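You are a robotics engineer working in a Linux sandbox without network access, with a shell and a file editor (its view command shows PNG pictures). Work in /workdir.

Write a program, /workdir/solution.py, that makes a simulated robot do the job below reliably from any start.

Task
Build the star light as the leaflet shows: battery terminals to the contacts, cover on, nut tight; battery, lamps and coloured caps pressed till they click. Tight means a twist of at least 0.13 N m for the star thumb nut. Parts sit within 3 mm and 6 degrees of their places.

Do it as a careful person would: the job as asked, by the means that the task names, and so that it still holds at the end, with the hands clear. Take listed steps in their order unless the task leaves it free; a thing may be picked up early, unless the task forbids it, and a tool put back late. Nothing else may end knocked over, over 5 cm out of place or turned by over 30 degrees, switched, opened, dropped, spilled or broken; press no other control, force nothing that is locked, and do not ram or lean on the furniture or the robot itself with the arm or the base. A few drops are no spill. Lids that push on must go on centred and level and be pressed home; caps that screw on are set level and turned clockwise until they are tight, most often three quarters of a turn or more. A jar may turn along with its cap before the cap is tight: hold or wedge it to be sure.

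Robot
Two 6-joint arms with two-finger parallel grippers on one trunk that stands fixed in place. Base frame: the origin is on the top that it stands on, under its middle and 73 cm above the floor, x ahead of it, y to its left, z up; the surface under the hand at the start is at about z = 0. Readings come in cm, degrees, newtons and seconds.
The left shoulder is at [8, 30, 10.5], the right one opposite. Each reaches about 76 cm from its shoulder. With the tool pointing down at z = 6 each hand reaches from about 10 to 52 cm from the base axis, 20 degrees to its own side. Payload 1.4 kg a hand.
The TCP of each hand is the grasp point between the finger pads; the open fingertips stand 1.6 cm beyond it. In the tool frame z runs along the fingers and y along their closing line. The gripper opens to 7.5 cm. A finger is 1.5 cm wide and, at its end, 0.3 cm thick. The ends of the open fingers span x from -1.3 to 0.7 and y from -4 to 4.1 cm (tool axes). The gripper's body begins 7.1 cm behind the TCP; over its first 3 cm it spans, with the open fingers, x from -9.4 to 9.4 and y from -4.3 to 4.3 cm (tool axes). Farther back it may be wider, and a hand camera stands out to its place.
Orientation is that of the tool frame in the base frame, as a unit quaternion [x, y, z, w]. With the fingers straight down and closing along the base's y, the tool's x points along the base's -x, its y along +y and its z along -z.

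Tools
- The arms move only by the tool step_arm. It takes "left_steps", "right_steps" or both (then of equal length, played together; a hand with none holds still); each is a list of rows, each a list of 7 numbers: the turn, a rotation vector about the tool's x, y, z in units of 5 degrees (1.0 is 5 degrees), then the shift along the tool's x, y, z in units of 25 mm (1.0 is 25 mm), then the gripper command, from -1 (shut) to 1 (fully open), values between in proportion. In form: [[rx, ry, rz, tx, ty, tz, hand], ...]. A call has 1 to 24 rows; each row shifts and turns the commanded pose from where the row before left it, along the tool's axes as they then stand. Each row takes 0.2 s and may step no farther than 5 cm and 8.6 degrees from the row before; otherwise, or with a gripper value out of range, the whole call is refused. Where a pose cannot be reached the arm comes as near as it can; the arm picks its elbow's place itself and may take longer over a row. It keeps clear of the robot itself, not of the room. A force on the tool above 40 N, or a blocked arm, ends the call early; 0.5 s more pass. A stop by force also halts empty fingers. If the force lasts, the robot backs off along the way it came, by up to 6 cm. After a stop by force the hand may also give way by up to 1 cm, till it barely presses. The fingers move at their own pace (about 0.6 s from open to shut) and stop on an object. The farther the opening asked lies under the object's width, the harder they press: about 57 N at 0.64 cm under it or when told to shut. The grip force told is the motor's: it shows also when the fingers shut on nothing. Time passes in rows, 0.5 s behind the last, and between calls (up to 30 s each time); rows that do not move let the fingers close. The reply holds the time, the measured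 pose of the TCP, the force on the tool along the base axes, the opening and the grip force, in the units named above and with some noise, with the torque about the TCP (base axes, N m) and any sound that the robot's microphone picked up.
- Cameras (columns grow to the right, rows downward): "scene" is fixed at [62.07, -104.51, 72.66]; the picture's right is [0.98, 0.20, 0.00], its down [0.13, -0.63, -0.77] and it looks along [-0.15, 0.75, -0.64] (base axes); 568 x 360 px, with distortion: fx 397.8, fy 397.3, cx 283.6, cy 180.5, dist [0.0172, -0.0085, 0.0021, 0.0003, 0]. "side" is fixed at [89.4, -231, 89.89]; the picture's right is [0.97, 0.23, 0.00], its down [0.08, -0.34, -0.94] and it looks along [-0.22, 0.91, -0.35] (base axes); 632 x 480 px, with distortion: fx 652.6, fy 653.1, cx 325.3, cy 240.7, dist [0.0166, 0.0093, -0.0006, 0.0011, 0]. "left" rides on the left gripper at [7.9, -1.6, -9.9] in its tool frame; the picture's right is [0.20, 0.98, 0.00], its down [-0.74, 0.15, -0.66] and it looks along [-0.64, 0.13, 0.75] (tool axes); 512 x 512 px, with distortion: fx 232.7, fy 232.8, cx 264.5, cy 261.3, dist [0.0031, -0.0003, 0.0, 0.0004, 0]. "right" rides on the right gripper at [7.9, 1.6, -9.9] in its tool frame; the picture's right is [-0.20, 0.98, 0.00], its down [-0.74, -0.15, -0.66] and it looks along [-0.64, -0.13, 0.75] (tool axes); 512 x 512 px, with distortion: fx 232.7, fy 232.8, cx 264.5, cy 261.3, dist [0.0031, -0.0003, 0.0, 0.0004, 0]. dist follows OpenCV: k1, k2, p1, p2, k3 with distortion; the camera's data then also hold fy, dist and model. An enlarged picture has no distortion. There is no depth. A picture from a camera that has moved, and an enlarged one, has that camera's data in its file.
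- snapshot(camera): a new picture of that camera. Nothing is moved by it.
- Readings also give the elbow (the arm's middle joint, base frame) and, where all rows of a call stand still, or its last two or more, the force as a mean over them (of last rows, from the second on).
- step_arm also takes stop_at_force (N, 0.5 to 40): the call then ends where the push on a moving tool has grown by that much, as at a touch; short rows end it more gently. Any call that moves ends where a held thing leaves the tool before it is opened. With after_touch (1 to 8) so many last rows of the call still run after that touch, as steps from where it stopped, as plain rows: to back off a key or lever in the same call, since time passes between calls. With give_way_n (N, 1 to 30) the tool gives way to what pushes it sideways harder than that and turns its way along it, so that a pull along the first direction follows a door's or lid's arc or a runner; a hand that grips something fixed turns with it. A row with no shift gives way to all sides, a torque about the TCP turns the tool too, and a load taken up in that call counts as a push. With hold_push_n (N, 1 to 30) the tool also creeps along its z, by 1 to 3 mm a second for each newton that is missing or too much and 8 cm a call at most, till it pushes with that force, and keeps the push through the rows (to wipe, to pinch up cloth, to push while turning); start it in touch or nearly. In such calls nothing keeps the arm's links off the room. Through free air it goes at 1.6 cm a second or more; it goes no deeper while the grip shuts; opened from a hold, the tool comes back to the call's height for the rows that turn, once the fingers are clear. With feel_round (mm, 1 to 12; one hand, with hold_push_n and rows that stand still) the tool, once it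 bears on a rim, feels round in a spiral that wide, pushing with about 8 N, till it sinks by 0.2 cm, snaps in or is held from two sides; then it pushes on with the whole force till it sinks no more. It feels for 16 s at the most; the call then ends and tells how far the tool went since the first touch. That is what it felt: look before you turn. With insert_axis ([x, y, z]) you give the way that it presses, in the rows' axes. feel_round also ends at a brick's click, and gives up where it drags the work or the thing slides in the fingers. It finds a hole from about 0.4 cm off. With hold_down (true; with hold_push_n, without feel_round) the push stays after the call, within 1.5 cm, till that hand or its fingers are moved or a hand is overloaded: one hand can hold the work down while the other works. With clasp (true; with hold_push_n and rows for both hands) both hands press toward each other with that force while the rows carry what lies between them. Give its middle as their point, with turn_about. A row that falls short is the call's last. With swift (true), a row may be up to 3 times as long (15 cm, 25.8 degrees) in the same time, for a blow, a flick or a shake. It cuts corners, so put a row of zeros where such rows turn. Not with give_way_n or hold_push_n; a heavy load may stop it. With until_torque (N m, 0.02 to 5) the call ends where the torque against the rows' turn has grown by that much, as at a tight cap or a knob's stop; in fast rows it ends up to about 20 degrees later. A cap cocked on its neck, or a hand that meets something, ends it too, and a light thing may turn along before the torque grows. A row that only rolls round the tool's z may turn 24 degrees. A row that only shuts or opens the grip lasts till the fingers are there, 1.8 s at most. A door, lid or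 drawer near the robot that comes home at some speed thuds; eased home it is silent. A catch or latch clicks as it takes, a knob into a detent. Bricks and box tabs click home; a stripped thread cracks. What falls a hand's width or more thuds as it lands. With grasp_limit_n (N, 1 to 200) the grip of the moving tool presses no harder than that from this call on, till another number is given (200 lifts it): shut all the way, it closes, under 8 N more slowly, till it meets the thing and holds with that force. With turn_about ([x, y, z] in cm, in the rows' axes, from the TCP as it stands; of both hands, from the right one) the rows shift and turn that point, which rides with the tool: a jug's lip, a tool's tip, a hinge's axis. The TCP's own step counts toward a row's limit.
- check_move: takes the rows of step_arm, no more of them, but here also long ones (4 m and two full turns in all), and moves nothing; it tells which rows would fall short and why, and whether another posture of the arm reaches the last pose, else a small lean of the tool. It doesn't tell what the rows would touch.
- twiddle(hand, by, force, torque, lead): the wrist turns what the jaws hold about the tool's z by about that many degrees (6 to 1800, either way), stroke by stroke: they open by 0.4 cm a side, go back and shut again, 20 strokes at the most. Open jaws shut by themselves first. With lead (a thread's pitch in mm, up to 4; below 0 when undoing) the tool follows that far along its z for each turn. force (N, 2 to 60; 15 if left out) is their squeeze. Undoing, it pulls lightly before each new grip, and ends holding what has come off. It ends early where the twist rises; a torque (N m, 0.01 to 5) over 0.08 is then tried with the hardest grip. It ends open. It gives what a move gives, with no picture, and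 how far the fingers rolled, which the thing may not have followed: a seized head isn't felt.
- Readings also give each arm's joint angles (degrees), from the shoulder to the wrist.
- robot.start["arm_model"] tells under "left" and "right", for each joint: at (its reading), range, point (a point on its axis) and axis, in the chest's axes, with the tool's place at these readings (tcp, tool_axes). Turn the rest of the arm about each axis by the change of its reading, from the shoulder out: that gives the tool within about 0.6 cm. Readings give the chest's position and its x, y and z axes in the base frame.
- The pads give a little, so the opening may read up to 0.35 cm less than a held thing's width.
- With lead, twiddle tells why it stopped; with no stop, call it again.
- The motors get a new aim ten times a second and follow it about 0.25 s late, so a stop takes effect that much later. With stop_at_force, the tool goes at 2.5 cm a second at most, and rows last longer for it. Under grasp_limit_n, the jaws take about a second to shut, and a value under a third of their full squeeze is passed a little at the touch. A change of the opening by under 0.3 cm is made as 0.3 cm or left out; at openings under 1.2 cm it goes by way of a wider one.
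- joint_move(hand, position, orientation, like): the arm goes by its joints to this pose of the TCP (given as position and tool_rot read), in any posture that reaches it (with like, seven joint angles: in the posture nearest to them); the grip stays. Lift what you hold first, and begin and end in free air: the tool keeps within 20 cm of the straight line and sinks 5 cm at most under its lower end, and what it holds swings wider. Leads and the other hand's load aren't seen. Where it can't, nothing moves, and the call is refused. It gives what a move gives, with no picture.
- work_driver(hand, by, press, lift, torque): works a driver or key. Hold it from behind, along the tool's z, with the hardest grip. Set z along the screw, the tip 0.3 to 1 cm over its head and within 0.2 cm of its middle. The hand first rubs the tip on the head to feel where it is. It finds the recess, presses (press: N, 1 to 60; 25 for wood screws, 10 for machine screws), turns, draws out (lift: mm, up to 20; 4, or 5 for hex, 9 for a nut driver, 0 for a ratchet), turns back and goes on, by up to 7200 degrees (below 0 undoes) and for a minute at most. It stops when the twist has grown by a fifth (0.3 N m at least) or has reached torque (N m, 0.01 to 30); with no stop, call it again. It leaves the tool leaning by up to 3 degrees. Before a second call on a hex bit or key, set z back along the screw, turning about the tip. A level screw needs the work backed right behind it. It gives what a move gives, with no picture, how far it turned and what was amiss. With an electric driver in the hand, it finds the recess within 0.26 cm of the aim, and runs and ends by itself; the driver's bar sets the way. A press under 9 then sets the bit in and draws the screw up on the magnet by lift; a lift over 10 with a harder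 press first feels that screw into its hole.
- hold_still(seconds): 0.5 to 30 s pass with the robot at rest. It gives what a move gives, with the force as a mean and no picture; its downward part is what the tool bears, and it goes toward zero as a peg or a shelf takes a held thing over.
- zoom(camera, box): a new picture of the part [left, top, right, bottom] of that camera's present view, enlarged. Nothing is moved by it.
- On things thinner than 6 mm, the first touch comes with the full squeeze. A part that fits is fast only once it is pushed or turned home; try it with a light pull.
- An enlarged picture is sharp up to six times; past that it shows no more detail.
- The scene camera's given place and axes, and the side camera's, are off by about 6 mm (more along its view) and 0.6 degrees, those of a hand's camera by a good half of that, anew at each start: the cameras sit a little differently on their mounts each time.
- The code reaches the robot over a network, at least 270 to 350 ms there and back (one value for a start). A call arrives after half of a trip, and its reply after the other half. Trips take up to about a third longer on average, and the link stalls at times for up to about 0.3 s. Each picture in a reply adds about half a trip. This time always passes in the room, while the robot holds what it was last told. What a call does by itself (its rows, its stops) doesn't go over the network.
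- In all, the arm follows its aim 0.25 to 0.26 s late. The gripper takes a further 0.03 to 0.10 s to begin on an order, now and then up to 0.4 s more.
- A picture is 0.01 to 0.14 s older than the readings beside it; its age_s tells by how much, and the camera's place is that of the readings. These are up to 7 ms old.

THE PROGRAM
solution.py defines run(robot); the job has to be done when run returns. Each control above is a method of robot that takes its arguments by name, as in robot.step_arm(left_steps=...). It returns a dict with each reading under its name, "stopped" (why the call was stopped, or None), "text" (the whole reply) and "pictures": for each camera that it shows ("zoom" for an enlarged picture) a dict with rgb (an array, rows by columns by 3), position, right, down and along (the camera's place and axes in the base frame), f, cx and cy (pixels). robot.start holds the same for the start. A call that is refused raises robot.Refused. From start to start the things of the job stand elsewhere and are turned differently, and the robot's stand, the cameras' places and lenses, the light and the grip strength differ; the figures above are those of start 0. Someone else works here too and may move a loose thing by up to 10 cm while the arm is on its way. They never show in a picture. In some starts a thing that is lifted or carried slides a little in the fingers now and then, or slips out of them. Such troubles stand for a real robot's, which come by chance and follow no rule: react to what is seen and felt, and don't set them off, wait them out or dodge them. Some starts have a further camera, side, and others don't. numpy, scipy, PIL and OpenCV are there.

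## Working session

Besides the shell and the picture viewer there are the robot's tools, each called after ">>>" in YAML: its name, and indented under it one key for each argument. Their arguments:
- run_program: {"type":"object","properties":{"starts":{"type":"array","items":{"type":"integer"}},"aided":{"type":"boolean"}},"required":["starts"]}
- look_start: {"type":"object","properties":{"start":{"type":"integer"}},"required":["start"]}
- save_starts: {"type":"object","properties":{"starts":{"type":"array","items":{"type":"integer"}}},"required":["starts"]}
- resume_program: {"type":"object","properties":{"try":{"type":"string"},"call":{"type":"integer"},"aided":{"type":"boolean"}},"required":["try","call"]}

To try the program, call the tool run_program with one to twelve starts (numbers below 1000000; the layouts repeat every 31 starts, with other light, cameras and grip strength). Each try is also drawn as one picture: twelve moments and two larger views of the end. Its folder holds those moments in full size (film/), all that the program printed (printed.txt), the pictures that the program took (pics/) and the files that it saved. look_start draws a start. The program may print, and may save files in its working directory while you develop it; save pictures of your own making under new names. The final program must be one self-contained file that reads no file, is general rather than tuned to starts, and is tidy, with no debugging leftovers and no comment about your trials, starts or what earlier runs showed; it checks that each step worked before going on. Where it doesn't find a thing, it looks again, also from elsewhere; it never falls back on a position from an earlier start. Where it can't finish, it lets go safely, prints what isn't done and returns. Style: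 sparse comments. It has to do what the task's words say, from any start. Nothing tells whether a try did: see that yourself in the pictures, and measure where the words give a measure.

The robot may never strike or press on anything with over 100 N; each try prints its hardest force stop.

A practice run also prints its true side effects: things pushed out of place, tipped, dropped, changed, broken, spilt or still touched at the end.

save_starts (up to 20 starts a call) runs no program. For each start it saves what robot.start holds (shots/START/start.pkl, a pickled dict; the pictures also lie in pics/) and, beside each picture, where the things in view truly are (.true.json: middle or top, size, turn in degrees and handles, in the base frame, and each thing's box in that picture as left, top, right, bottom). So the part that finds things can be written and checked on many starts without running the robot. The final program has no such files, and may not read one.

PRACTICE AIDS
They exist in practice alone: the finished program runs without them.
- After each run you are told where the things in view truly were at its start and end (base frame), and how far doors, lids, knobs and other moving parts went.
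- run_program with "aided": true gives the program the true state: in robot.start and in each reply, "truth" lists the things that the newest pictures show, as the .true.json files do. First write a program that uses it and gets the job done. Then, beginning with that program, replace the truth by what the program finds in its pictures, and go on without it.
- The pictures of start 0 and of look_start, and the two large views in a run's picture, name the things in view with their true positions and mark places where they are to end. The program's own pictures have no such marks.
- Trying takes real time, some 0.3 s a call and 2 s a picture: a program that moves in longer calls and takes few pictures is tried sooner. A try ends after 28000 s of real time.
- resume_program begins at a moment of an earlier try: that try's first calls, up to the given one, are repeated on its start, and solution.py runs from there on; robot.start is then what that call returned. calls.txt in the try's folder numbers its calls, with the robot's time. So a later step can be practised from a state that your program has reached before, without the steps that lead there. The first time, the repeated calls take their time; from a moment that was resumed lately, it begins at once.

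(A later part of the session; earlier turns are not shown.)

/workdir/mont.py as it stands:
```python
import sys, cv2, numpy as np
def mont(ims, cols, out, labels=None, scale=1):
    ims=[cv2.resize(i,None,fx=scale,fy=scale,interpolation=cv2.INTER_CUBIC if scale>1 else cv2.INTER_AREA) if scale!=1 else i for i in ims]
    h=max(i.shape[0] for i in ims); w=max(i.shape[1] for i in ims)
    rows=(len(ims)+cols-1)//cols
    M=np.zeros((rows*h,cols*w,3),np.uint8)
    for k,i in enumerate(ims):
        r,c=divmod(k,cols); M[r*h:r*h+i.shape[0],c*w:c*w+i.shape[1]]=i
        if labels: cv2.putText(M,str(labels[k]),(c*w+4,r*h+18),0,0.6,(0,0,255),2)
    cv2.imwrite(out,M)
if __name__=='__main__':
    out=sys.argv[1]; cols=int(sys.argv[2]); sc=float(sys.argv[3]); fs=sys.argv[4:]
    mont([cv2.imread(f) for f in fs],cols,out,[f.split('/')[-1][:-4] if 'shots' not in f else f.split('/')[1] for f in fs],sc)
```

```bash
cd /workdir; ./L 038_start20 CHOOSE 220 | grep -v "lower\|  dip \|CHECKP" | head -60; ls runs/038_start20 | head -50
```

```text
[52 147s] CHOOSE lamp [13.32]
[56 166s] cand lamp [ 25.62 -13.48 1.67] lamp 0.27 4
[57 166s] confirm lamp 0.13 0.37 [ -0.19 0.29 0.67 -11.36 -14.37 3.93] [ 29.95 -13.49 1.77] [-0.55 0.66 -0.51]
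[57 166s] plan lamp 14.6 open 3.17 width 1.57 False tool z [ 0.49 -0.02 -0.87] y [ 0.04 1. -0. ] [-0.5 0.05 0.59 2.23 -3.16 4.17]
[61 185s] at grip [ 0.04 -0. -0. ] [-0.49 0.36 0.31] [-4. 1.8 0.3]
[62 187s] deep [ 0.09 0.05 -0.75] [-0.2 0.5 11.8]
[64 190s] deep [ 0.14 -0.17 -0.61] [-2. 1.3 2.8]
[65 192s] closed 0.0 1.57 15.1 [ 0.25 -0.25 -0.63]
[65 192s] TROUBLE the lamp was not gripped
[70 200s] survey [-41.42 22.77 70.07 61.84 67.55 61.45] ['lamp']
[73 207s] fingers 0.6 52 [ 0.23 -1.24 13.68]
[73 207s] survey [-38.57 18.97 80.28 71.4 70.58 87.26] ['lamp']
[76 217s] survey [-25.58 16.38 77.13 56.72 90.96 46.21] ['lamp']
[77 217s] cand lamp [ 27.84 -13.36 1.67] lamp 0.29 5
[80 232s] fingers 0.58 54 [ 0.23 -1.24 13.67]
[80 232s] survey [-29.82 37.01 48.65 68.78 67.85 92.21] ['lamp']
[81 232s] cand lamp [ 30.85 -13.52 1.67] lamp 0.34 5
[82 232s] cand lamp [ 26.28 -13.5 1.67] lamp 0.24 5
[86 253s] fingers 0.56 54 [ 0.23 -1.23 13.67]
[86 253s] survey [ -27.56 11.93 85.03 53.27 89.98 -105.51] ['lamp']
[89 264s] fingers 0.57 54 [ 0.24 -1.24 13.66]
[89 264s] survey [ -2.65 29.22 63.63 61.64 112.5 -92.32] ['lamp']
[92 269s] fingers 0.59 54 [ 0.24 -1.24 13.66]
[92 269s] survey [-17.46 12.17 85.55 67.58 91.19 -71.31] ['lamp']
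[95 278s] fingers 0.36 55 [ 0.09 -1.6 13.56]
[95 278s] survey [ -7.85 24.32 57.37 83.61 90.27 -74.56] ['lamp']
[98 287s] fingers 0.51 54 [ 0.24 -1.24 13.65]
[98 287s] survey [ -27.56 11.93 85.03 53.27 89.98 -105.51] ['lamp']
[99 287s] confirm lamp 0.14 0.51 [-0. -0.03 0.32 -0.49 -0.05 -0.08] [-18.92 0.97 1.69] [-1. -0. 0.]
[100 287s] cand lamp [ 26.51 -14.14 1.67] lamp 0.18 4
[101 287s] cand lamp [ 29.89 -14.16 1.67] lamp 0.17 4
[104 305s] fingers 0.58 54 [ 0.24 -1.24 13.64]
[104 305s] survey [ -5.57 23.99 70.61 70.71 90.85 -102.35] ['lamp']
[107 311s] fingers 0.58 54 [ 0.24 -1.23 13.64]
[107 311s] survey [-38.55 14.07 73.99 82.59 70.58 -92.72] ['lamp']
[110 323s] fingers 0.58 54 [ 0.23 -1.23 13.63]
[110 323s] survey [-29.82 37.01 48.65 68.78 67.85 92.21] ['lamp']
[113 328s] survey [-42.03 27.34 76.62 50.96 67.29 90.85] ['lamp']
[116 335s] fingers 0.58 54 [ 0.23 -1.24 13.63]
[116 335s] survey [-13.26 29.7 73.28 51.92 67.31 91.18] ['lamp']
[119 341s] fingers 0.57 54 [ 0.23 -1.23 13.63]
[119 341s] survey [-2.06 -0.9 96.76 84.45 90.11 43. ] ['lamp']
[122 352s] fingers 0.54 54 [ 0.23 -1.22 13.64]
[122 352s] survey [-19.11 10.97 74.58 79.72 90.77 -12.9 ] ['lamp']
[123 352s] cand lamp [ 28.45 -13.96 1.67] lamp 0.17 5
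[126 364s] fingers 0.58 54 [ 0.23 -1.22 13.61]
[126 364s] survey [-10.91 18.27 79.42 57.76 113.64 -59.8 ] ['lamp']
[127 364s] cand lamp [ 28.61 -13.94 1.67] lamp 0.23 5
[130 378s] fingers 0.55 53 [ 0.23 -1.22 13.57]
[130 378s] survey [ 2.83 -1.26 97.12 84.45 90.09 -12.12] ['lamp']
[131 378s] cand lamp [ 28.34 -13.96 1.67] lamp 0.23 5
[132 378s] cand lamp [-11.51 12.84 1.67] lamp 0.26 5
[133 378s] cand lamp [-14.81 12.8 1.67] lamp 0.18 5
[136 405s] fingers 0.62 53 [ 0.23 -1.22 13.57]
[136 405s] survey [ 24.23 15.45 69.08 80.8 90.47 -13.12] ['lamp']
[137 405s] cand lamp [33.08 16.39 1.67] lamp 0.22 4
[138 405s] cand lamp [33.78 4.32 1.67] lamp 0.15 4
[141 429s] fingers 0.57 53 [ 0.23 -1.22 13.56]
[141 429s] survey [ 10.03 34.76 71.39 32.47 114.5 -95.51] ['lamp']
[144 436s] survey [ -5.21 45.11 66.48 53.75 130.66 -79.9 ] ['lamp']
calls.pkl
calls.txt
cp52.pkl
d0024_found.jpg
d0024_found.pkl
d0025_found.jpg
d0025_found.pkl
d0026_found.jpg
d0026_found.pkl
d0027_found.jpg
d0027_found.pkl
d0028_found.jpg
d0028_found.pkl
d0029_found.jpg
d0029_found.pkl
d0030_found.jpg
d0030_found.pkl
d0034_found.jpg
d0034_found.pkl
d0035_found.jpg
d0035_found.pkl
d0036_found.jpg
d0036_found.pkl
d0037_found.jpg
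d0037_found.pkl
d0038_found.jpg
d0038_found.pkl
d0052_found.jpg
d0052_found.pkl
d0057_confirm.jpg
d0057_confirm.pkl
d0099_confirm.jpg
d0099_confirm.pkl
film
film.png
log.txt
pics
printed.txt
solution.py
```

```bash
cd /workdir; ./L 038_start27 CHOOSE 200 | grep -v "lower\|  dip \|CHECKP" | head -60
```

```text
[51 134s] CHOOSE lamp [13.9]
[55 150s] cand lamp [ 22.82 -13.48 1.67] lamp 0.39 5
[56 150s] confirm lamp 0.18 0.36 [ 0.54 0.34 -1.74 -29.35 -112.29 -7.75] [ 29.27 -13.02 2.44] [-0.04 0.34 0.94]
[56 150s] plan lamp 13.5 open 2.02 width 1.57 True tool z [ 0.22 0.27 -0.94] y [0.25 0.91 0.32] [ 1.34 0.22 -1.43 -15.07 4.75 19.25]
[61 169s] at grip [0.08 0.03 0.01] [-0.92 -0.34 0.21] [-0.6 0.4 2.9]
[62 170s] closed 0.03 1.57 0.1 [ 0.31 0.09 -0.09]
[62 170s] TROUBLE the lamp was not gripped
[67 179s] fingers 0.56 56 [ 0.36 -1.41 14.47]
[67 179s] survey [-54.91 32.03 72.32 79.97 55.35 71.16] ['lamp']
[68 179s] cand lamp [ 23.09 -13.9 1.67] lamp 0.33 5
[69 179s] cand lamp [ 30.47 -13.91 1.67] lamp 0.28 5
[72 196s] survey [-57.04 43.11 46.51 79.09 48.73 44.75] ['lamp']
[73 196s] cand lamp [ 23.06 -14.19 1.67] lamp 0.32 5
[74 196s] cand lamp [ 30.49 -14.17 1.67] lamp 0.21 5
[77 215s] fingers 0.58 56 [ 0.35 -1.43 14.48]
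[77 215s] survey [-34.61 34.53 54.3 66.1 67.2 91.25] ['lamp']
[78 215s] cand lamp [ 22.9 -13.37 1.67] lamp 0.35 5
[79 215s] cand lamp [ 31.41 -13.27 1.67] lamp 0.31 5
[82 233s] survey [-30.67 17.63 75.81 56.9 90.29 45.47] ['lamp']
[83 233s] cand lamp [ 22.57 -13.34 1.67] lamp 0.28 5
[84 233s] cand lamp [ 31.2 -13.33 1.67] lamp 0.35 5
[87 255s] fingers 0.59 56 [ 0.36 -1.45 14.45]
[87 255s] survey [-15.15 18. 80.81 56.68 113.38 -89.82] ['lamp']
[88 255s] cand lamp [ 30.57 -13.82 1.67] lamp 0.34 5
[89 255s] cand lamp [ 22.87 -13.85 1.67] lamp 0.33 5
[92 274s] fingers 0.46 53 [ 0.36 -1.38 14.41]
[92 274s] survey [ -5.46 27.44 67.62 59.82 112.67 -91.32] ['lamp']
[93 274s] cand lamp [-11.99 12.4 1.67] lamp 0.03 5
[94 274s] cand lamp [ 30.54 -13.62 1.67] lamp 0.27 5
[95 274s] cand lamp [ 22.94 -13.64 1.67] lamp 0.3 5
[96 274s] cand lamp [-8.06 9.17 1.67] lamp 0.0 5
[97 274s] cand lamp [33.01 12.6 1.67] lamp 0.19 5
[100 302s] fingers 0.58 56 [ 0.35 -1.43 14.46]
[100 302s] survey [ -8.1 14.92 87.74 68.59 109.79 -85.9 ] ['lamp']
[101 302s] cand lamp [-29.46 12.19 1.67] lamp 0.05 5
[102 302s] cand lamp [ 22.9 -13.86 1.67] lamp 0.26 5
[103 302s] cand lamp [ 30.5 -13.82 1.67] lamp 0.36 5
[106 324s] fingers 0.57 56 [ 0.35 -1.44 14.46]
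[106 324s] survey [ -12.27 19.9 64.7 80.73 90.04 -104.48] ['lamp']
[107 324s] cand lamp [ 23.01 -13.76 1.67] lamp 0.31 5
[108 324s] cand lamp [ 30.58 -13.73 1.67] lamp 0.26 5
[111 344s] fingers 0.53 54 [ 0.35 -1.43 14.43]
[111 344s] survey [ -30.62 11.65 86.48 52.2 90.31 -104.49] ['lamp']
[112 344s] cand lamp [ 23.07 -14.18 1.67] lamp 0.27 5
[113 344s] cand lamp [ 30.75 -14.11 1.67] lamp 0.2 5
[116 360s] fingers 0.6 54 [ 0.35 -1.42 14.42]
[116 360s] survey [-11.29 20.96 62.99 81.37 90.29 -73.54] ['lamp']
[117 360s] confirm lamp 0.56 0.58 [ 0.12 0.05 -0.04 1.08 2.85 -0.07] [-17.99 15.92 1.45] [-1. -0.02 -0.01]
[118 360s] cand lamp [-12.93 13.82 1.67] lamp 0.17 4
[119 360s] cand lamp [-26.14 18.12 1.67] lamp 0.43 4
[119 360s] CHOOSE lamp [17.58]
[123 393s] cand lamp [-31.93 12.15 1.67] lamp 0.23 2
[124 393s] confirm lamp 0.56 0.61 [-0. -0.12 -0.16 -2.06 -1.73 -0.05] [-26.72 18.68 0.64] [-1. -0.01 -0. ]
[124 393s] plan lamp 17.2 open 2.02 width 1.57 False tool z [-0.04 0.17 -0.98] y [-0.2 0.96 0.17] [-0.23 0.13 0.02 -0.04 2.31 -2.44]
[128 414s] at grip [-0.03 0.03 -0.07] [-0.22 -0.68 0.48] [-0.7 -0.3 2.1]
[129 416s] deep [-0.08 0.19 -0.6 ] [2.8 1.2 6.7]
[130 417s] closed 1.48 1.57 31.9 [-0.02 0.17 -0.65]
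[131 419s] set down lamp 1.6 [-16. -2. 1.68] [-1. 0. 0.] [ 0. 0.01 -1. ] [-0.98 0.17 0. ]
```

```bash
cd /workdir; python3 mont.py m.png 3 1 runs/038_start20/d0052_found.jpg runs/038_start20/d0057_confirm.jpg runs/038_start27/d0056_confirm.jpg; ./L 038_start20 "" 200 | grep -v "lower\|  dip \|CHECKP\|fingers" | head -60; ls runs/038_start20/pics | head -100 | tr '\n' ' '
```

```text
[52 147s] CHOOSE lamp [13.32]
[56 166s] cand lamp [ 25.62 -13.48 1.67] lamp 0.27 4
[57 166s] confirm lamp 0.13 0.37 [ -0.19 0.29 0.67 -11.36 -14.37 3.93] [ 29.95 -13.49 1.77] [-0.55 0.66 -0.51]
[57 166s] plan lamp 14.6 open 3.17 width 1.57 False tool z [ 0.49 -0.02 -0.87] y [ 0.04 1. -0. ] [-0.5 0.05 0.59 2.23 -3.16 4.17]
[61 185s] at grip [ 0.04 -0. -0. ] [-0.49 0.36 0.31] [-4. 1.8 0.3]
[62 187s] deep [ 0.09 0.05 -0.75] [-0.2 0.5 11.8]
[64 190s] deep [ 0.14 -0.17 -0.61] [-2. 1.3 2.8]
[65 192s] closed 0.0 1.57 15.1 [ 0.25 -0.25 -0.63]
[65 192s] TROUBLE the lamp was not gripped
[70 200s] survey [-41.42 22.77 70.07 61.84 67.55 61.45] ['lamp']
[73 207s] survey [-38.57 18.97 80.28 71.4 70.58 87.26] ['lamp']
[76 217s] survey [-25.58 16.38 77.13 56.72 90.96 46.21] ['lamp']
[77 217s] cand lamp [ 27.84 -13.36 1.67] lamp 0.29 5
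[80 232s] survey [-29.82 37.01 48.65 68.78 67.85 92.21] ['lamp']
[81 232s] cand lamp [ 30.85 -13.52 1.67] lamp 0.34 5
[82 232s] cand lamp [ 26.28 -13.5 1.67] lamp 0.24 5
[86 253s] survey [ -27.56 11.93 85.03 53.27 89.98 -105.51] ['lamp']
[89 264s] survey [ -2.65 29.22 63.63 61.64 112.5 -92.32] ['lamp']
[92 269s] survey [-17.46 12.17 85.55 67.58 91.19 -71.31] ['lamp']
[95 278s] survey [ -7.85 24.32 57.37 83.61 90.27 -74.56] ['lamp']
[98 287s] survey [ -27.56 11.93 85.03 53.27 89.98 -105.51] ['lamp']
[99 287s] confirm lamp 0.14 0.51 [-0. -0.03 0.32 -0.49 -0.05 -0.08] [-18.92 0.97 1.69] [-1. -0. 0.]
[100 287s] cand lamp [ 26.51 -14.14 1.67] lamp 0.18 4
[101 287s] cand lamp [ 29.89 -14.16 1.67] lamp 0.17 4
[104 305s] survey [ -5.57 23.99 70.61 70.71 90.85 -102.35] ['lamp']
[107 311s] survey [-38.55 14.07 73.99 82.59 70.58 -92.72] ['lamp']
[110 323s] survey [-29.82 37.01 48.65 68.78 67.85 92.21] ['lamp']
[113 328s] survey [-42.03 27.34 76.62 50.96 67.29 90.85] ['lamp']
[116 335s] survey [-13.26 29.7 73.28 51.92 67.31 91.18] ['lamp']
[119 341s] survey [-2.06 -0.9 96.76 84.45 90.11 43. ] ['lamp']
[122 352s] survey [-19.11 10.97 74.58 79.72 90.77 -12.9 ] ['lamp']
[123 352s] cand lamp [ 28.45 -13.96 1.67] lamp 0.17 5
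[126 364s] survey [-10.91 18.27 79.42 57.76 113.64 -59.8 ] ['lamp']
[127 364s] cand lamp [ 28.61 -13.94 1.67] lamp 0.23 5
[130 378s] survey [ 2.83 -1.26 97.12 84.45 90.09 -12.12] ['lamp']
[131 378s] cand lamp [ 28.34 -13.96 1.67] lamp 0.23 5
[132 378s] cand lamp [-11.51 12.84 1.67] lamp 0.26 5
[133 378s] cand lamp [-14.81 12.8 1.67] lamp 0.18 5
[136 405s] survey [ 24.23 15.45 69.08 80.8 90.47 -13.12] ['lamp']
[137 405s] cand lamp [33.08 16.39 1.67] lamp 0.22 4
[138 405s] cand lamp [33.78 4.32 1.67] lamp 0.15 4
[141 429s] survey [ 10.03 34.76 71.39 32.47 114.5 -95.51] ['lamp']
[144 436s] survey [ -5.21 45.11 66.48 53.75 130.66 -79.9 ] ['lamp']
[144 436s] TROUBLE the lamp was not found
[149 445s] survey [ -2.65 29.22 63.63 61.64 112.5 -92.32] ['lamp']
[152 453s] survey [-17.46 12.17 85.55 67.58 91.19 -71.31] ['lamp']
[153 453s] cand lamp [-11.96 13.2 1.67] lamp 0.08 5
[156 467s] survey [ -7.85 24.32 57.37 83.61 90.27 -74.56] ['lamp']
[159 481s] survey [ -27.56 11.93 85.03 53.27 89.98 -105.51] ['lamp']
[162 492s] survey [ -5.57 23.99 70.61 70.71 90.85 -102.35] ['lamp']
[163 492s] cand lamp [ 27.12 -13.61 1.67] lamp 0.25 5
[166 506s] survey [-38.55 14.07 73.99 82.59 70.58 -92.72] ['lamp']
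[167 506s] cand lamp [ 24.69 -14.9 1.67] lamp 0.2 5
[170 524s] survey [-29.82 37.01 48.65 68.78 67.85 92.21] ['lamp']
[171 524s] cand lamp [ 26.28 -13.67 1.67] lamp 0.29 5
[172 524s] cand lamp [ 30.97 -13.44 1.67] lamp 0.36 5
[173 524s] cand lamp [ 24.85 -12.72 1.67] lamp 0.28 5
[176 547s] survey [-42.03 27.34 76.62 50.96 67.29 90.85] ['lamp']
[179 555s] survey [-13.26 29.7 73.28 51.92 67.31 91.18] ['lamp']
[180 555s] cand lamp [1.23 9.56 1.67] lamp 0.23 5
000_left.json 000_left.png 000_right.json 000_right.png 000_scene.json 000_scene.png 000_side.json 000_side.png 005_right.json 005_right.png 009_right.json 009_right.png 013_right.json 013_right.png 016_right.json 016_right.png 021_right.json 021_right.png 025_right.json 025_right.png 029_right.json 029_right.png 030_zoom.json 030_zoom.png 031_zoom.json 031_zoom.png 033_zoom.json 033_zoom.png 035_zoom.json 035_zoom.png 037_zoom.json 037_zoom.png 038_zoom.json 038_zoom.png 040_zoom.json 040_zoom.png 044_right.json 044_right.png 045_zoom.json 045_zoom.png 046_zoom.json 046_zoom.png 048_zoom.json 048_zoom.png 049_zoom.json 049_zoom.png 051_zoom.json 051_zoom.png 055_right.json 055_right.png 059_right.json 059_right.png 063_right.json 063_right.png 064_zoom.json 064_zoom.png 069_right.json 069_right.png 070_zoom.json 070_zoom.png 074_right.json 074_right.png 075_zoom.json 075_zoom.png 076_zoom.json 076_zoom.png 092_right.json 092_right.png 096_right.json 096_right.png 099_right.json 099_right.png 100_zoom.json 100_zoom.png 104_right.json 104_right.png 105_zoom.json 105_zoom.png 107_zoom.json 107_zoom.png 112_right.json 112_right.png 116_right.json 116_right.png 119_right.json 119_right.png 122_right.json 122_right.png 126_right.json 126_right.png 127_zoom.json 127_zoom.png 128_zoom.json 128_zoom.png 129_zoom.json 129_zoom.png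 133_right.json 133_right.png 136_right.json 136_right.png 
```

View /workdir/m.png

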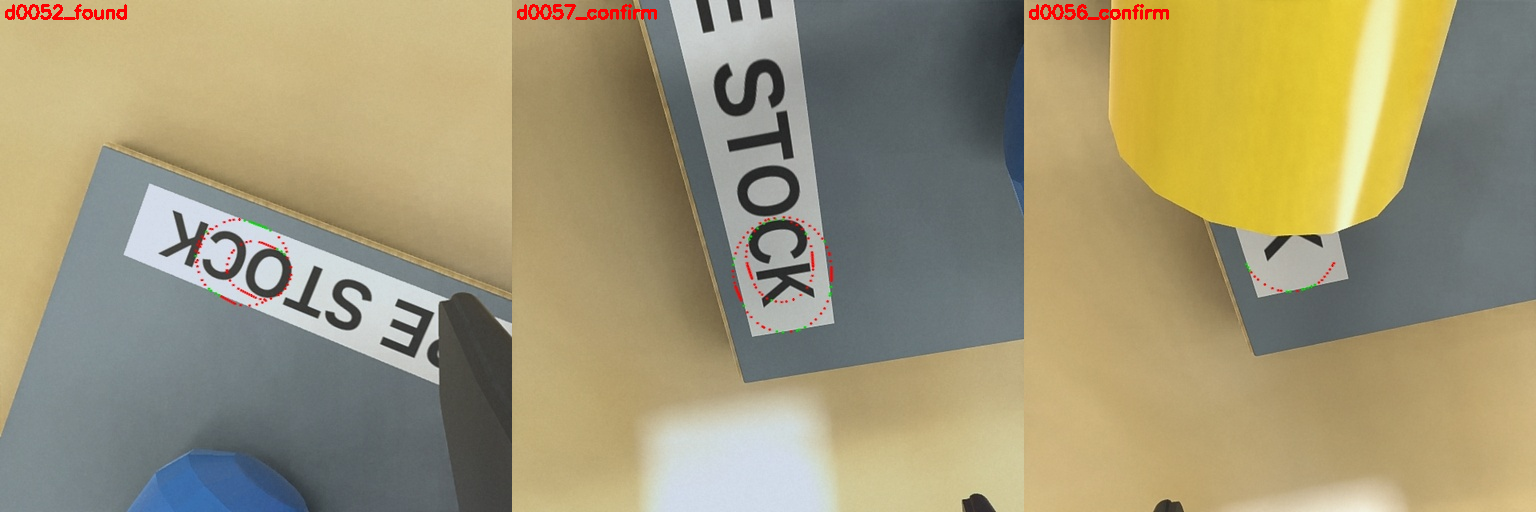

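```bash
cd /workdir; cat src/b_models.py; cat src/c_vision.py
```

```text
# ------------------------------------------------------------------ models

# Colours as they look once the mat is balanced to MAT.
MAT, WOOD, GOLD, WHITE = (115, 125, 128), (215, 190, 135), (185, 155, 65), (220, 220, 205)
GREY, BLACK, METAL = (135, 137, 137), (50, 50, 50), (141, 143, 145)
COLLAR, CREAM, BRASS = (215, 219, 217), (218, 217, 185), (186, 154, 68)
TEAL, NAVY, BAND = (77, 172, 172), (45, 105, 148), (210, 180, 65)
CAP_COLOURS = {"red": (209, 67, 58), "green": (86, 169, 89), "yellow": (224, 197, 67),
               "blue": (69, 123, 193), "pink": (208, 129, 159)}

# The kit's frame lies under the star's middle, x towards the stud, y away from the label.
BOARD_TOP, FLOOR, WALL_TOP, SOCKET_TOP, STUD_TOP = 0.9, 2.5, 3.15, 3.71, 5.7
STUD_X, SOCKET_RING = 2.8, 8.84
# The leaflet's view from above: direction of each colour's socket.
SOCKETS = {"red": 90, "green": 18, "yellow": -54, "blue": -126, "pink": 162}


class Solid:
    """A convex piece of one colour; traced pieces give edges to fit on."""

    def __init__(self, points, colour, traced=True):
        self.points, self.colour, self.traced = np.array(points, float), colour, traced
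        hull = ConvexHull(self.points)
        self.planes = np.unique(hull.equations.round(6), axis=0)
        edges = np.array([(*np.delete(corners, k), i, j)
                          for i, corners in enumerate(hull.simplices) for k, j in enumerate(hull.neighbors[i])
                          if j > i and hull.equations[i, :3] @ hull.equations[j, :3] < 0.9999])
        self.ends, self.sides = edges[:, :2], hull.equations[edges[:, 2:]]
        self.middle = self.points.mean(0)
        self.radius = norm(self.points - self.middle).max()


class Body:
    def __init__(self, solids, T=np.eye(4)):
        self.solids, self.T = solids, T

    @property
    def p(self):
        return self.T[:3, 3]

    @cached_property
    def points(self):
        return np.vstack([s.points for s in self.solids])

    def at(self, T):
        return Body(self.solids, T)


def box(x0, x1, y0, y1, z0, z1):
    return grid((x0, x1), (y0, y1), (z0, z1)).T


def lathe(profile, at=(0, 0), sides=24):
    a = np.arange(sides) * 2 * np.pi / sides
    return np.vstack([np.c_[at[0] + r * np.cos(a), at[1] + r * np.sin(a), np.full(sides, z)] for r, z in profile])


def polar(radius, angle):
    return radius * np.array([np.cos(angle * DEG), np.sin(angle * DEG)])


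def star_solids():
    rim = [polar(7.93 if k % 2 else 15.85, 90 + 36 * k) for k in range(10)]
    solids = []
    for k, a in enumerate(rim):
        b = rim[k - 1]
        n = 0.145 * unit((b - a)[::-1] * (1, -1))
        solids.append(Solid([(*(e + s * n), z) for e in (a, b) for s in (1, -1) for z in (0.97, WALL_TOP)], GOLD))
        if k % 2 == 0:
            kite = (a, b, rim[k + 1], (0, 0))
            solids.append(Solid([(*e, z) for e in kite for z in (BOARD_TOP, FLOOR)], WHITE, False))
    for angle in SOCKETS.values():
        ring = [(1.55, FLOOR), (1.55, SOCKET_TOP - 0.17), (1.38, SOCKET_TOP)]
        solids.append(Solid(lathe(ring, polar(SOCKET_RING, angle)), GREY))
    for piece in ((-3.7, 1.82, 1.365, 1.61), (-3.7, 1.82, -1.61, -1.365), (1.58, 1.82, -1.61, 1.61)):
        solids.append(Solid(box(*piece, FLOOR, 2.87), BLACK))
    return solids + [
        Solid(box(-3.7, -3.4, -1.78, 1.78, FLOOR, 3.85), None, False),
        Solid(box(-1.4, 1.4, -7.32, -5.83, FLOOR, FLOOR + 0.15), BLACK),
        Solid(lathe([(0.245, FLOOR), (0.245, STUD_TOP - 0.2), (0.15, STUD_TOP)], (STUD_X, 0), 12), (165, 165, 165))]


def board_solids():
    return [Solid(box(-33.5, 33.5, -14.7, 16.85, 0.8, BOARD_TOP), MAT),
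            Solid(box(-33.75, 33.75, -14.9, 17.05, 0, 0.8), (170, 130, 80), False),
            Solid(box(-33.4, -10.64, 10.86, 13.5, BOARD_TOP, 2.1), WOOD),
            Solid(box(-100, 61, -41, 39, -2, 0), WOOD, False)]


def lamp_solids():
    """Round parts have their axis along z, a lamp or cap with its dome upwards."""
    dome = [(0.675, 0.56), (0.675, 0.87), (0.625, 1.1), (0.475, 1.3), (0.275, 1.42), (0.07, 1.47)]
    return [Solid(lathe([(0.375, -1.5), (0.495, -1.4), (0.495, -0.5)]), METAL),
            Solid(lathe([(0.785, -0.5), (0.785, 0.49), (0.715, 0.56)]), (195, 197, 197)), Solid(lathe(dome), CREAM)]


def cap_solids(colour):
    return [Solid(lathe([(1.915, -2.24), (1.915, 1.07), (1.61, 1.75), (0.8, 2.28)]), colour),
            Solid(lathe([(1.62, -2.26), (1.62, -2.23)]), np.multiply(colour, 0.4))]


def nut_solids():
    return [Solid(lathe([(1.178, -0.7), (1.178, 0.7)]), BRASS),
            Solid(lathe([(0.277, -0.71), (0.277, 0.71)], sides=12), (55, 40, 15))]


def battery_solids():
    """The terminals point along -x."""
    block = np.vstack([box(0.11 * x - 2.0, 2.39 - 0.11 * x, 0.11 * y - 1.3, 1.3 - 0.11 * y, 0.11 * z - 0.86,
                           0.86 - 0.11 * z) for x, y, z in 1 - np.eye(3)])
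    band = np.minimum(block[block[:, 2] > 0] * 1.004, (-1.05, 2, 2))
    studs = [Solid(lathe([(r, -2.39), (r, -2)], (0, y), 12)[:, ::-1], METAL) for r, y in ((0.4, 0.64), (0.3, -0.645))]
    return [Solid(block, NAVY), Solid(band, BAND)] + studs


def cover_solids():
    return [Solid(box(-4, 4, -2, 2, -1.15, 1.15), TEAL),
            Solid(lathe([(0.355, 1.14), (0.355, 1.16)], (STUD_X, 0), 12), (20, 45, 45))]


def finger_points(side, gap):
    """Corners of a finger's blade and of its root, in the tool's frame."""
    blade = [(0.45, 0, 1.6), (-0.55, 0, 1.6), (0.45, 0.3, 1.6), (-0.55, 0.3, 1.6), (0.55, 0.2, -3.4),
             (-5.0, 0.2, -3.4), (0.55, 1.9, -3.4), (-5.0, 1.9, -3.4)]
    root = blade[4:] + [(x, y, z) for x in (0.55, -9.5) for y in (0.4, 3.1) for z in (-5.1, -6.9)]
    return [(np.array(piece) + (0, gap / 2, 0)) * (1, side, 1) for piece in (blade, root)]


def fingertip_solids(gap):
    end, waist, root = (box(x, 0.47, *y, z, z) + (0, gap / 2, 0) for x, y, z in (
        (-0.55, (0.07, 0.27), 1.58), (-2.4, (0.1, 0.76), -0.6), (-5, (0.2, 1.8), -3.4)))
    return [Solid(np.vstack([waist, piece]) * (1, side, 1), BLACK, piece is end)
            for piece in (end, root) for side in (1, -1)]


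def hand_solids(gap):
    pieces = finger_points(1, gap) + finger_points(-1, gap) + [box(-9.5, 0.7, -4.5, 4.5, -14, -6.2)]
    return [Solid(piece, BLACK, False) for piece in pieces]


STAR, BOARD = Body(star_solids()), Body(board_solids())
KIT = Body(STAR.solids + BOARD.solids)
# ------------------------------------------------------------------ vision

OPPONENT = np.array([[0.2, 0.2, 0.2], [0.8, -0.8, 0], [0.5, 0.5, -1]], np.float32)
UNKNOWN = (140, 135, 125)


def camera_pose(picture):
    axes = np.c_[picture["right"], picture["down"], picture["along"]]
    return pose(Rotation.from_matrix(axes).as_matrix(), picture["position"])


class View:
    """An undistorted picture with its camera's pose and the hand that is in its way."""

    def __init__(self, picture, gain=1.0):
        self.T, self.f, self.hand = camera_pose(picture), float(picture["f"]), []
        self.centre = np.array([picture["cx"], picture["cy"]], float) - 0.5
        self.rgb = (picture["rgb"][..., :3] * gain).astype(np.float32)
        if picture.get("dist") is not None:
            ideal = np.array([[self.f, 0, self.centre[0]], [0, self.f, self.centre[1]], [0, 0, 1]])
            real = ideal * [[1, 1, 1], [1, picture.get("fy", self.f) / self.f, 1], [1, 1, 1]]
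            self.rgb = cv2.undistort(self.rgb, real, np.array(picture["dist"], float), None, ideal)
        self.size = np.array(self.rgb.shape[1::-1])

    @cached_property
    def features(self):
        return self.rgb @ OPPONENT.T

    def move(self, T):
        self.T, self.hand = T @ self.T, [body.at(T @ body.T) for body in self.hand]

    def crop(self, point, span, scale):
        """The part round a point, `span` cm wide, at no more than `scale` pixels a cm."""
        shrink, view = min(1.0, scale / abs(self.scale(point))), copy.copy(self)
        half = span * abs(self.scale(point)) / 2
        low, high = (np.clip(self.project(point) + s * half, 0, self.size).astype(int) for s in (-1, 1))
        if (high - low).min() < 12:
            return None
        vars(view).pop("features", None)
        view.rgb = cv2.resize(self.rgb[low[1]:high[1], low[0]:high[0]], None, fx=shrink, fy=shrink,
                              interpolation=cv2.INTER_AREA)
        view.f, view.centre = self.f * shrink, (self.centre - low + 0.5) * shrink - 0.5
        view.size = np.array(view.rgb.shape[1::-1])
        return view

    def onto(self, pixels, height):
        """Where the rays through some pixels meet a level plane."""
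        rays = self.rays(np.atleast_2d(pixels))
        return self.T[:3, 3] + rays * ((height - self.T[2, 3]) / np.minimum(rays[:, 2], -1e-3))[:, None]

    def project(self, points):
        local = apply(inv(self.T), points)
        return local[..., :2] / np.maximum(local[..., 2:], 1e-3) * self.f + self.centre

    def rays(self, pixels):
        return np.c_[(pixels - self.centre) / self.f, np.ones(len(pixels))] @ self.T[:3, :3].T

    def inside(self, pixels, border=3):
        return ((pixels > border) & (pixels < self.size - 1 - border)).all(-1)

    def colours(self, pixels):
        return self.rgb[tuple(np.rint(pixels[:, ::-1]).astype(int).T)]

    def scale(self, point):
        return self.f / apply(inv(self.T), point)[2]

    def steepness(self, point):
        return unit(self.T[:3, 3] - point)[2]


def tone(rgb):
    """Colour coordinates in which shading counts for little: hue and saturation as a vector, and brightness."""
    rgb = np.asarray(rgb, np.float32) + 4
    total = rgb.sum(-1, keepdims=True)
    return np.concatenate([rgb[..., ::2] / total - 1 / 3, 0.06 * np.log(total)], -1)


def misfit(tones, colour, palest=0.45, deepest=1.6):
    """How far some tones lie from a colour that gloss may pale and shade may deepen."""
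    own = tone(colour)
    hue = own[..., :2]
    depth = np.clip((tones[..., :2] * hue).sum(-1) / ((hue * hue).sum(-1) + 1e-6), palest, deepest)
    return np.hypot(norm(tones[..., :2] - depth[..., None] * hue), tones[..., 2] - own[..., 2])


def cast(bodies, origin, rays):
    """For each ray the first solid met (100 * body + solid, or -1), its colour and the depth."""
    depth, owner = np.full(len(rays), np.inf), np.full(len(rays), -1)
    colour = np.tile(np.array(UNKNOWN, float), (len(rays), 1))
    square = (rays * rays).sum(1)
    for b, body in enumerate(bodies):
        o, d = apply(inv(body.T), origin), rays @ body.T[:3, :3]
        for k, solid in enumerate(body.solids):
            m = solid.middle - o
            near = np.nonzero(m @ m - (d @ m) ** 2 / square < solid.radius ** 2)[0]
            if not len(near):
                continue
            slope = d[near] @ solid.planes[:, :3].T
            t = -(solid.planes[:, :3] @ o + solid.planes[:, 3]) / np.where(np.abs(slope) < 1e-9, 1e-9, slope)
            enter, leave = np.where(slope < 0, t, -np.inf).max(1), np.where(slope >= 0, t, np.inf).min(1)
            hit = (enter < leave) & (enter > 0) & (enter < depth[near])
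            at = near[hit]
            depth[at], owner[at] = enter[hit], 100 * b + k
            colour[at] = np.nan if solid.colour is None else solid.colour
    return owner, colour, depth


def outline(body, view, others, step):
    """Visible silhouette points of a body: places, picture normals, expected contrast, origin."""
    eye, ahead = apply(inv(body.T), view.T[:3, 3]), view.T[:3, 2] @ body.T[:3, :3]
    rows = [np.zeros((0, 9))]
    for k, solid in enumerate(body.solids):
        facing = solid.sides @ np.r_[eye, 1]
        ends = solid.ends[(facing[:, 0] * facing[:, 1] < 0) & ((solid.points - eye) @ ahead > 1)[solid.ends].any(1)]
        if not solid.traced or not len(ends):
            continue
        a, b = apply(body.T, solid.points)[ends.T]
        near, far = ((e - view.T[:3, 3]) @ view.T[:3, 2] for e in (a, b))
        length = np.minimum(norm(b - a) * view.f / np.maximum((near + far) / 2, 10), 2500)
        total = np.r_[0, np.cumsum(length)]
        along = np.arange(step / 2, total[-1], step)
        e = np.searchsorted(total, along) - 1
        t = ((along - total[e]) / length[e])[:, None]
        places = a[e] + t * (b - a)[e]
        out = np.cross(places - view.T[:3, 3], (b - a)[e])
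        out *= np.sign((out * (places - apply(body.T, solid.middle))).sum(1))[:, None]
        rows.append(np.c_[places, unit((out @ view.T[:3, :3])[:, :2]), np.full(len(e), k), ends[e], t])
    rows = np.vstack(rows)
    rows = rows[view.inside(view.project(rows[:, :3]))]
    pixels, normals, n = view.project(rows[:, :3]), rows[:, 3:5], len(rows)
    rays = view.rays(np.vstack([pixels - 1.2 * normals, pixels + 1.2 * normals]))
    owner, colour, depth = cast([body] + others + view.hand, view.T[:3, 3], rays)
    contrast = (colour[n:] - colour[:n]) @ OPPONENT.T
    seen = (owner[:n] == rows[:, 5]) & (np.nan_to_num(norm(contrast)) > 10)
    seen &= (owner[n:] < 100) | (depth[n:] > depth[:n] - 1)
    return rows[seen, :3], normals[seen], contrast[seen], rows[seen, 5:]


def strips(view, pixels, normals, reach):
    """The picture across some edge points, in three strips side by side."""
    across, along = pixels[:, None] + np.arange(-reach, reach + 1)[:, None] * normals[:, None], normals[:, None, ::-1]
    return [cv2.remap(view.features, np.float32(across + along * (aside, -aside)), None, cv2.INTER_LINEAR,
                      borderMode=cv2.BORDER_REPLICATE) for aside in (-1.2, 0, 1.2)]


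def edge_response(view, pixels, normals, contrast, reach, blur, shaded=False):
    """How well the picture shows the expected contrast at each offset; in shade either side may be the brighter."""
    slope = gaussian_filter1d(sum(strips(view, pixels, normals, reach + 3)), blur, axis=1, order=1)[:, 3:-3] * blur
    expected = np.array([contrast] + [contrast * (0, 1, 1) + step * X for step in (30, -30) if shaded])[:, :, None]
    agreed = np.maximum((slope * unit(expected)).sum(-1), 0)
    return (agreed ** 3 / (norm(slope) + 1) ** 2 / np.clip(norm(expected), 20, 60)).max(0)


def nearest_edges(response, reach):
    offsets, rows = np.arange(-reach, reach + 1), np.arange(len(response))
    peak = np.zeros(response.shape, bool)
    peak[:, 1:-1] = (response[:, 1:-1] >= response[:, :-2]) & (response[:, 1:-1] > response[:, 2:])
    merit = peak * np.minimum(response, 0.9) * np.exp(-1.1 * (offsets / reach) ** 2)
    j = np.clip(merit.argmax(1), 1, 2 * reach - 1)
    a, b, c = response[rows, j - 1], response[rows, j], response[rows, j + 1]
    found = offsets[j] + np.clip(0.5 * (a - c) / np.minimum(a - 2 * b + c, -1e-6), -0.5, 0.5)
    return found, np.where(peak[rows, j] & (b > 0.12), np.minimum(b / 0.45, 1), 0)


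def edge_jacobian(view, places, normals, frame):
    local = apply(inv(view.T), places)
    pull = np.c_[normals, -(normals * local[:, :2]).sum(1) / local[:, 2]] * view.f / local[:, 2:]
    pull = pull @ view.T[:3, :3].T @ frame[:3, :3]
    return np.c_[pull, np.cross(apply(inv(frame), places), pull) * DEG]


class Fit:
    """Moves a body until its outline lies on the pictures' edges.

    sigma is the prior spread of the move in `frame`; slack that of each camera's own error.
    Reaches of 10 px and more are searched at random, shorter ones solved by least squares.
    """

    def __init__(self, body, views, others, sigma, frame=None, reaches=(24, 12, 6, 4, 3), slack=0.0, step=5,
                 shaded=False):
        frame = pose(p=body.p) if frame is None else frame
        self.T, self.support, self.count, self.information = body.T, 0.0, 0, np.zeros((6, 6))
        spread = np.r_[sigma, np.repeat([max(slack * abs(v.scale(body.p)), 1e-3) for v in views], 2)]
        x, rng = np.zeros(len(spread)), np.random.default_rng(0)
        for reach in reaches:
            rows, responses = [], []
            for k, view in enumerate(views):
                places, normals, contrast, _ = outline(body.at(self.T), view, others, step)
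                if not len(places):
                    continue
                own = slice(6 + 2 * k, 8 + 2 * k)
                J = np.zeros((len(places), len(x)))
                J[:, :6], J[:, own] = edge_jacobian(view, places, normals, frame @ shift(*x[:3])), normals
                rows.append(J)
                responses.append(edge_response(view, view.project(places) + x[own], normals, contrast, reach,
                                               1 + reach / 24, shaded))
            if sum(map(len, rows)) < 8:
                self.support = 0.0
                return
            J, response = np.vstack(rows), np.vstack(responses)
            if reach >= 10:
                x = x + self.search(J, response, reach, x, spread, rng)
            else:
                x = x + self.solve(J, response, reach, x, spread)
            self.T = frame @ twist(x) @ inv(frame) @ body.T
        self.move = x[:6]

    @staticmethod
    def search(J, response, reach, x, spread, rng):
        cover = np.linalg.inv(np.diag(spread ** -2.0) + J.T @ J / len(J) * (2.5 / reach) ** 2)
        mean, rows = np.zeros(len(x)), np.arange(len(J))
        for blur in np.array([1 / 6, 1 / 9, 1 / 14, 1 / 20]) * reach:
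            merit = gaussian_filter1d(np.minimum(response, 0.6), max(blur, 0.8), axis=1) * max(blur, 1)
            merit[:, [0, -1]] = merit.mean()
            trials = mean + rng.standard_normal((700, len(x))) @ np.linalg.cholesky(cover).T
            score = merit[rows, np.clip(np.rint(trials @ J.T).astype(int) + reach, 0, 2 * reach)].mean(1)
            best = trials[np.argsort(0.004 * (((x + trials) / spread) ** 2).sum(1) - score)[:30]]
            mean, cover = best[:8].mean(0), np.cov(best.T) + 0.05 * cover
        return mean

    def solve(self, J, response, reach, x, spread):
        found, strength = nearest_edges(response, reach)
        move, noise = np.zeros(len(x)), 1.5 * max(1.0, len(J) / 150) ** 0.5
        for _ in range(5):
            weight = strength / (1 + ((found - J @ move) / max(1.2, reach / 3)) ** 2) ** 2
            H = J.T @ (J * weight[:, None]) / noise ** 2
            move = np.linalg.solve(H + np.diag(spread ** -2.0), J.T @ (weight * found) / noise ** 2 - x / spread ** 2)
        self.support, self.count, self.information = weight.mean(), len(J), H[:6, :6]
        return move


def crispness(body, view, others):
    """The share of a body's outline along which an edge runs, however faint."""
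    view = view.crop(body.p, 8, 24)
    if view is None or len((edge := outline(body, view, others, 2))[0]) < 8:
        return 0.0
    left, middle, right = (strip * (1.5, 1, 1) for strip in strips(view, view.project(edge[0]), edge[1], 6))
    across = norm(gaussian_filter1d(left + middle + right, 1, axis=1, order=1)) / 3
    along = norm(gaussian_filter1d(left - right, 1, axis=1)) / 2.4
    ridge = across[:, 5:8] - (across[:, 3:6] + across[:, 7:10]) / 2 - 1.5 * along[:, 5:8]
    return np.clip(ridge.max(1) * 110 / max(np.median(middle[..., 0]), 30), 0, 1).mean()


def likeness(body, view, others):
    """The share of a body that is in sight, and how well the colours on and round it bear it out."""
    corners = view.project(apply(body.T, body.points))
    low, high = corners.min(0), corners.max(0)
    pixels = low + grid(*[np.linspace(-0.2, 1.2, 30)] * 2).T * (high - low)
    rays, eye = view.rays(pixels), view.T[:3, 3]
    own, colour, depth = cast([body], eye, rays)
    _, behind, other_depth = cast(others + view.hand, eye, rays)
    shown = view.inside(pixels, 1) & ~np.isnan(behind[:, 0])
    on, off = shown & (own >= 0) & (depth < other_depth), shown & (own < 0)
    if on.sum() < 15:
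        return 0.0, 0.0
    seen = np.zeros((len(pixels), 3))
    seen[shown] = tone(view.colours(pixels[shown]))
    as_ground = misfit(seen, np.nan_to_num(behind), 0.8, 1.25)
    as_body, as_main = misfit(seen, colour), misfit(seen, np.median(colour[on], axis=0), 0.7)
    agree = np.where(as_body < as_ground, np.exp(-(as_body / 0.08) ** 2), 0)[on].sum()
    spill = ((as_main < 0.6 * as_ground) & (as_main < 0.05))[off].sum()
    expected, found = ((c - c.mean(0)) @ OPPONENT.T * (1, 1, 1.5) for c in (colour[on], view.colours(pixels[on])))
    pattern = ((expected * found).mean() + 3) / ((expected ** 2).mean() + 3)
    return on.sum() / (own >= 0).sum(), agree / (on.sum() + spill) * np.clip(0.3 + 1.4 * pattern, 0.3, 1)


def mat_colours(view):
    pixels = grid(*(range(8, n - 8, 8) for n in view.size)).T
    colour = cast([KIT] + view.hand, view.T[:3, 3], view.rays(pixels))[1]
    on_mat = (colour == MAT).all(1)
    return view.colours(pixels[on_mat])


def find_kit(view):
    """The kit's pose in the base frame and the fit's support, from one picture of the whole table."""
    xs, ys, around = np.arange(-50.0, 130), np.arange(-90.0, 90), np.arange(-42.0, 43)
    pixels = view.project(np.c_[grid(xs, ys).T, np.full(len(xs) * len(ys), 2.0)]).astype(np.float32)
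    pixels = pixels.reshape(len(xs), len(ys), 2)
    weights = np.float32([2, 0.5, 0.5])
    top = cv2.remap(cv2.GaussianBlur(view.features * weights, (0, 0), 1), pixels[..., 0], pixels[..., 1],
                    cv2.INTER_LINEAR, borderMode=cv2.BORDER_REPLICATE)
    plan = np.c_[grid(around, around).T, np.full(len(around) ** 2, -1000.0)]
    drawing = np.nan_to_num(cast([KIT], 1002 * Z, plan)[1], nan=60).astype(np.float32) @ OPPONENT.T * weights
    mask = ((np.abs(plan[:, 0]) < 37) & (np.abs(plan[:, 1]) < 19)).astype(np.float32)
    shape, middle, guesses = (len(around),) * 2, len(around) // 2, []
    for yaw in range(0, 360, 4):
        turn = cv2.getRotationMatrix2D((middle, middle), yaw, 1)
        match = cv2.matchTemplate(top, cv2.warpAffine(drawing.reshape(shape + (3,)), turn, shape),
                                  cv2.TM_CCOEFF_NORMED, mask=cv2.warpAffine(mask.reshape(shape), turn, shape))
        match = np.where(np.abs(match) < 1, match, 0)
        i, j = np.unravel_index(match.argmax(), match.shape)
        guesses.append((match[i, j], pose(rot(Z, yaw), (xs[i + middle], ys[j + middle], 0))))
    guesses.sort(key=lambda guess: -guess[0])
    fits = [Fit(KIT.at(T), [view], [], [2, 2, 0.3, 0.3, 0.3, 4], reaches=(12, 6, 4, 3), step=3)
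            for _, T in guesses[:10]]
    best = max(fits, key=lambda fit: fit.support)
    return best.T, best.support
```

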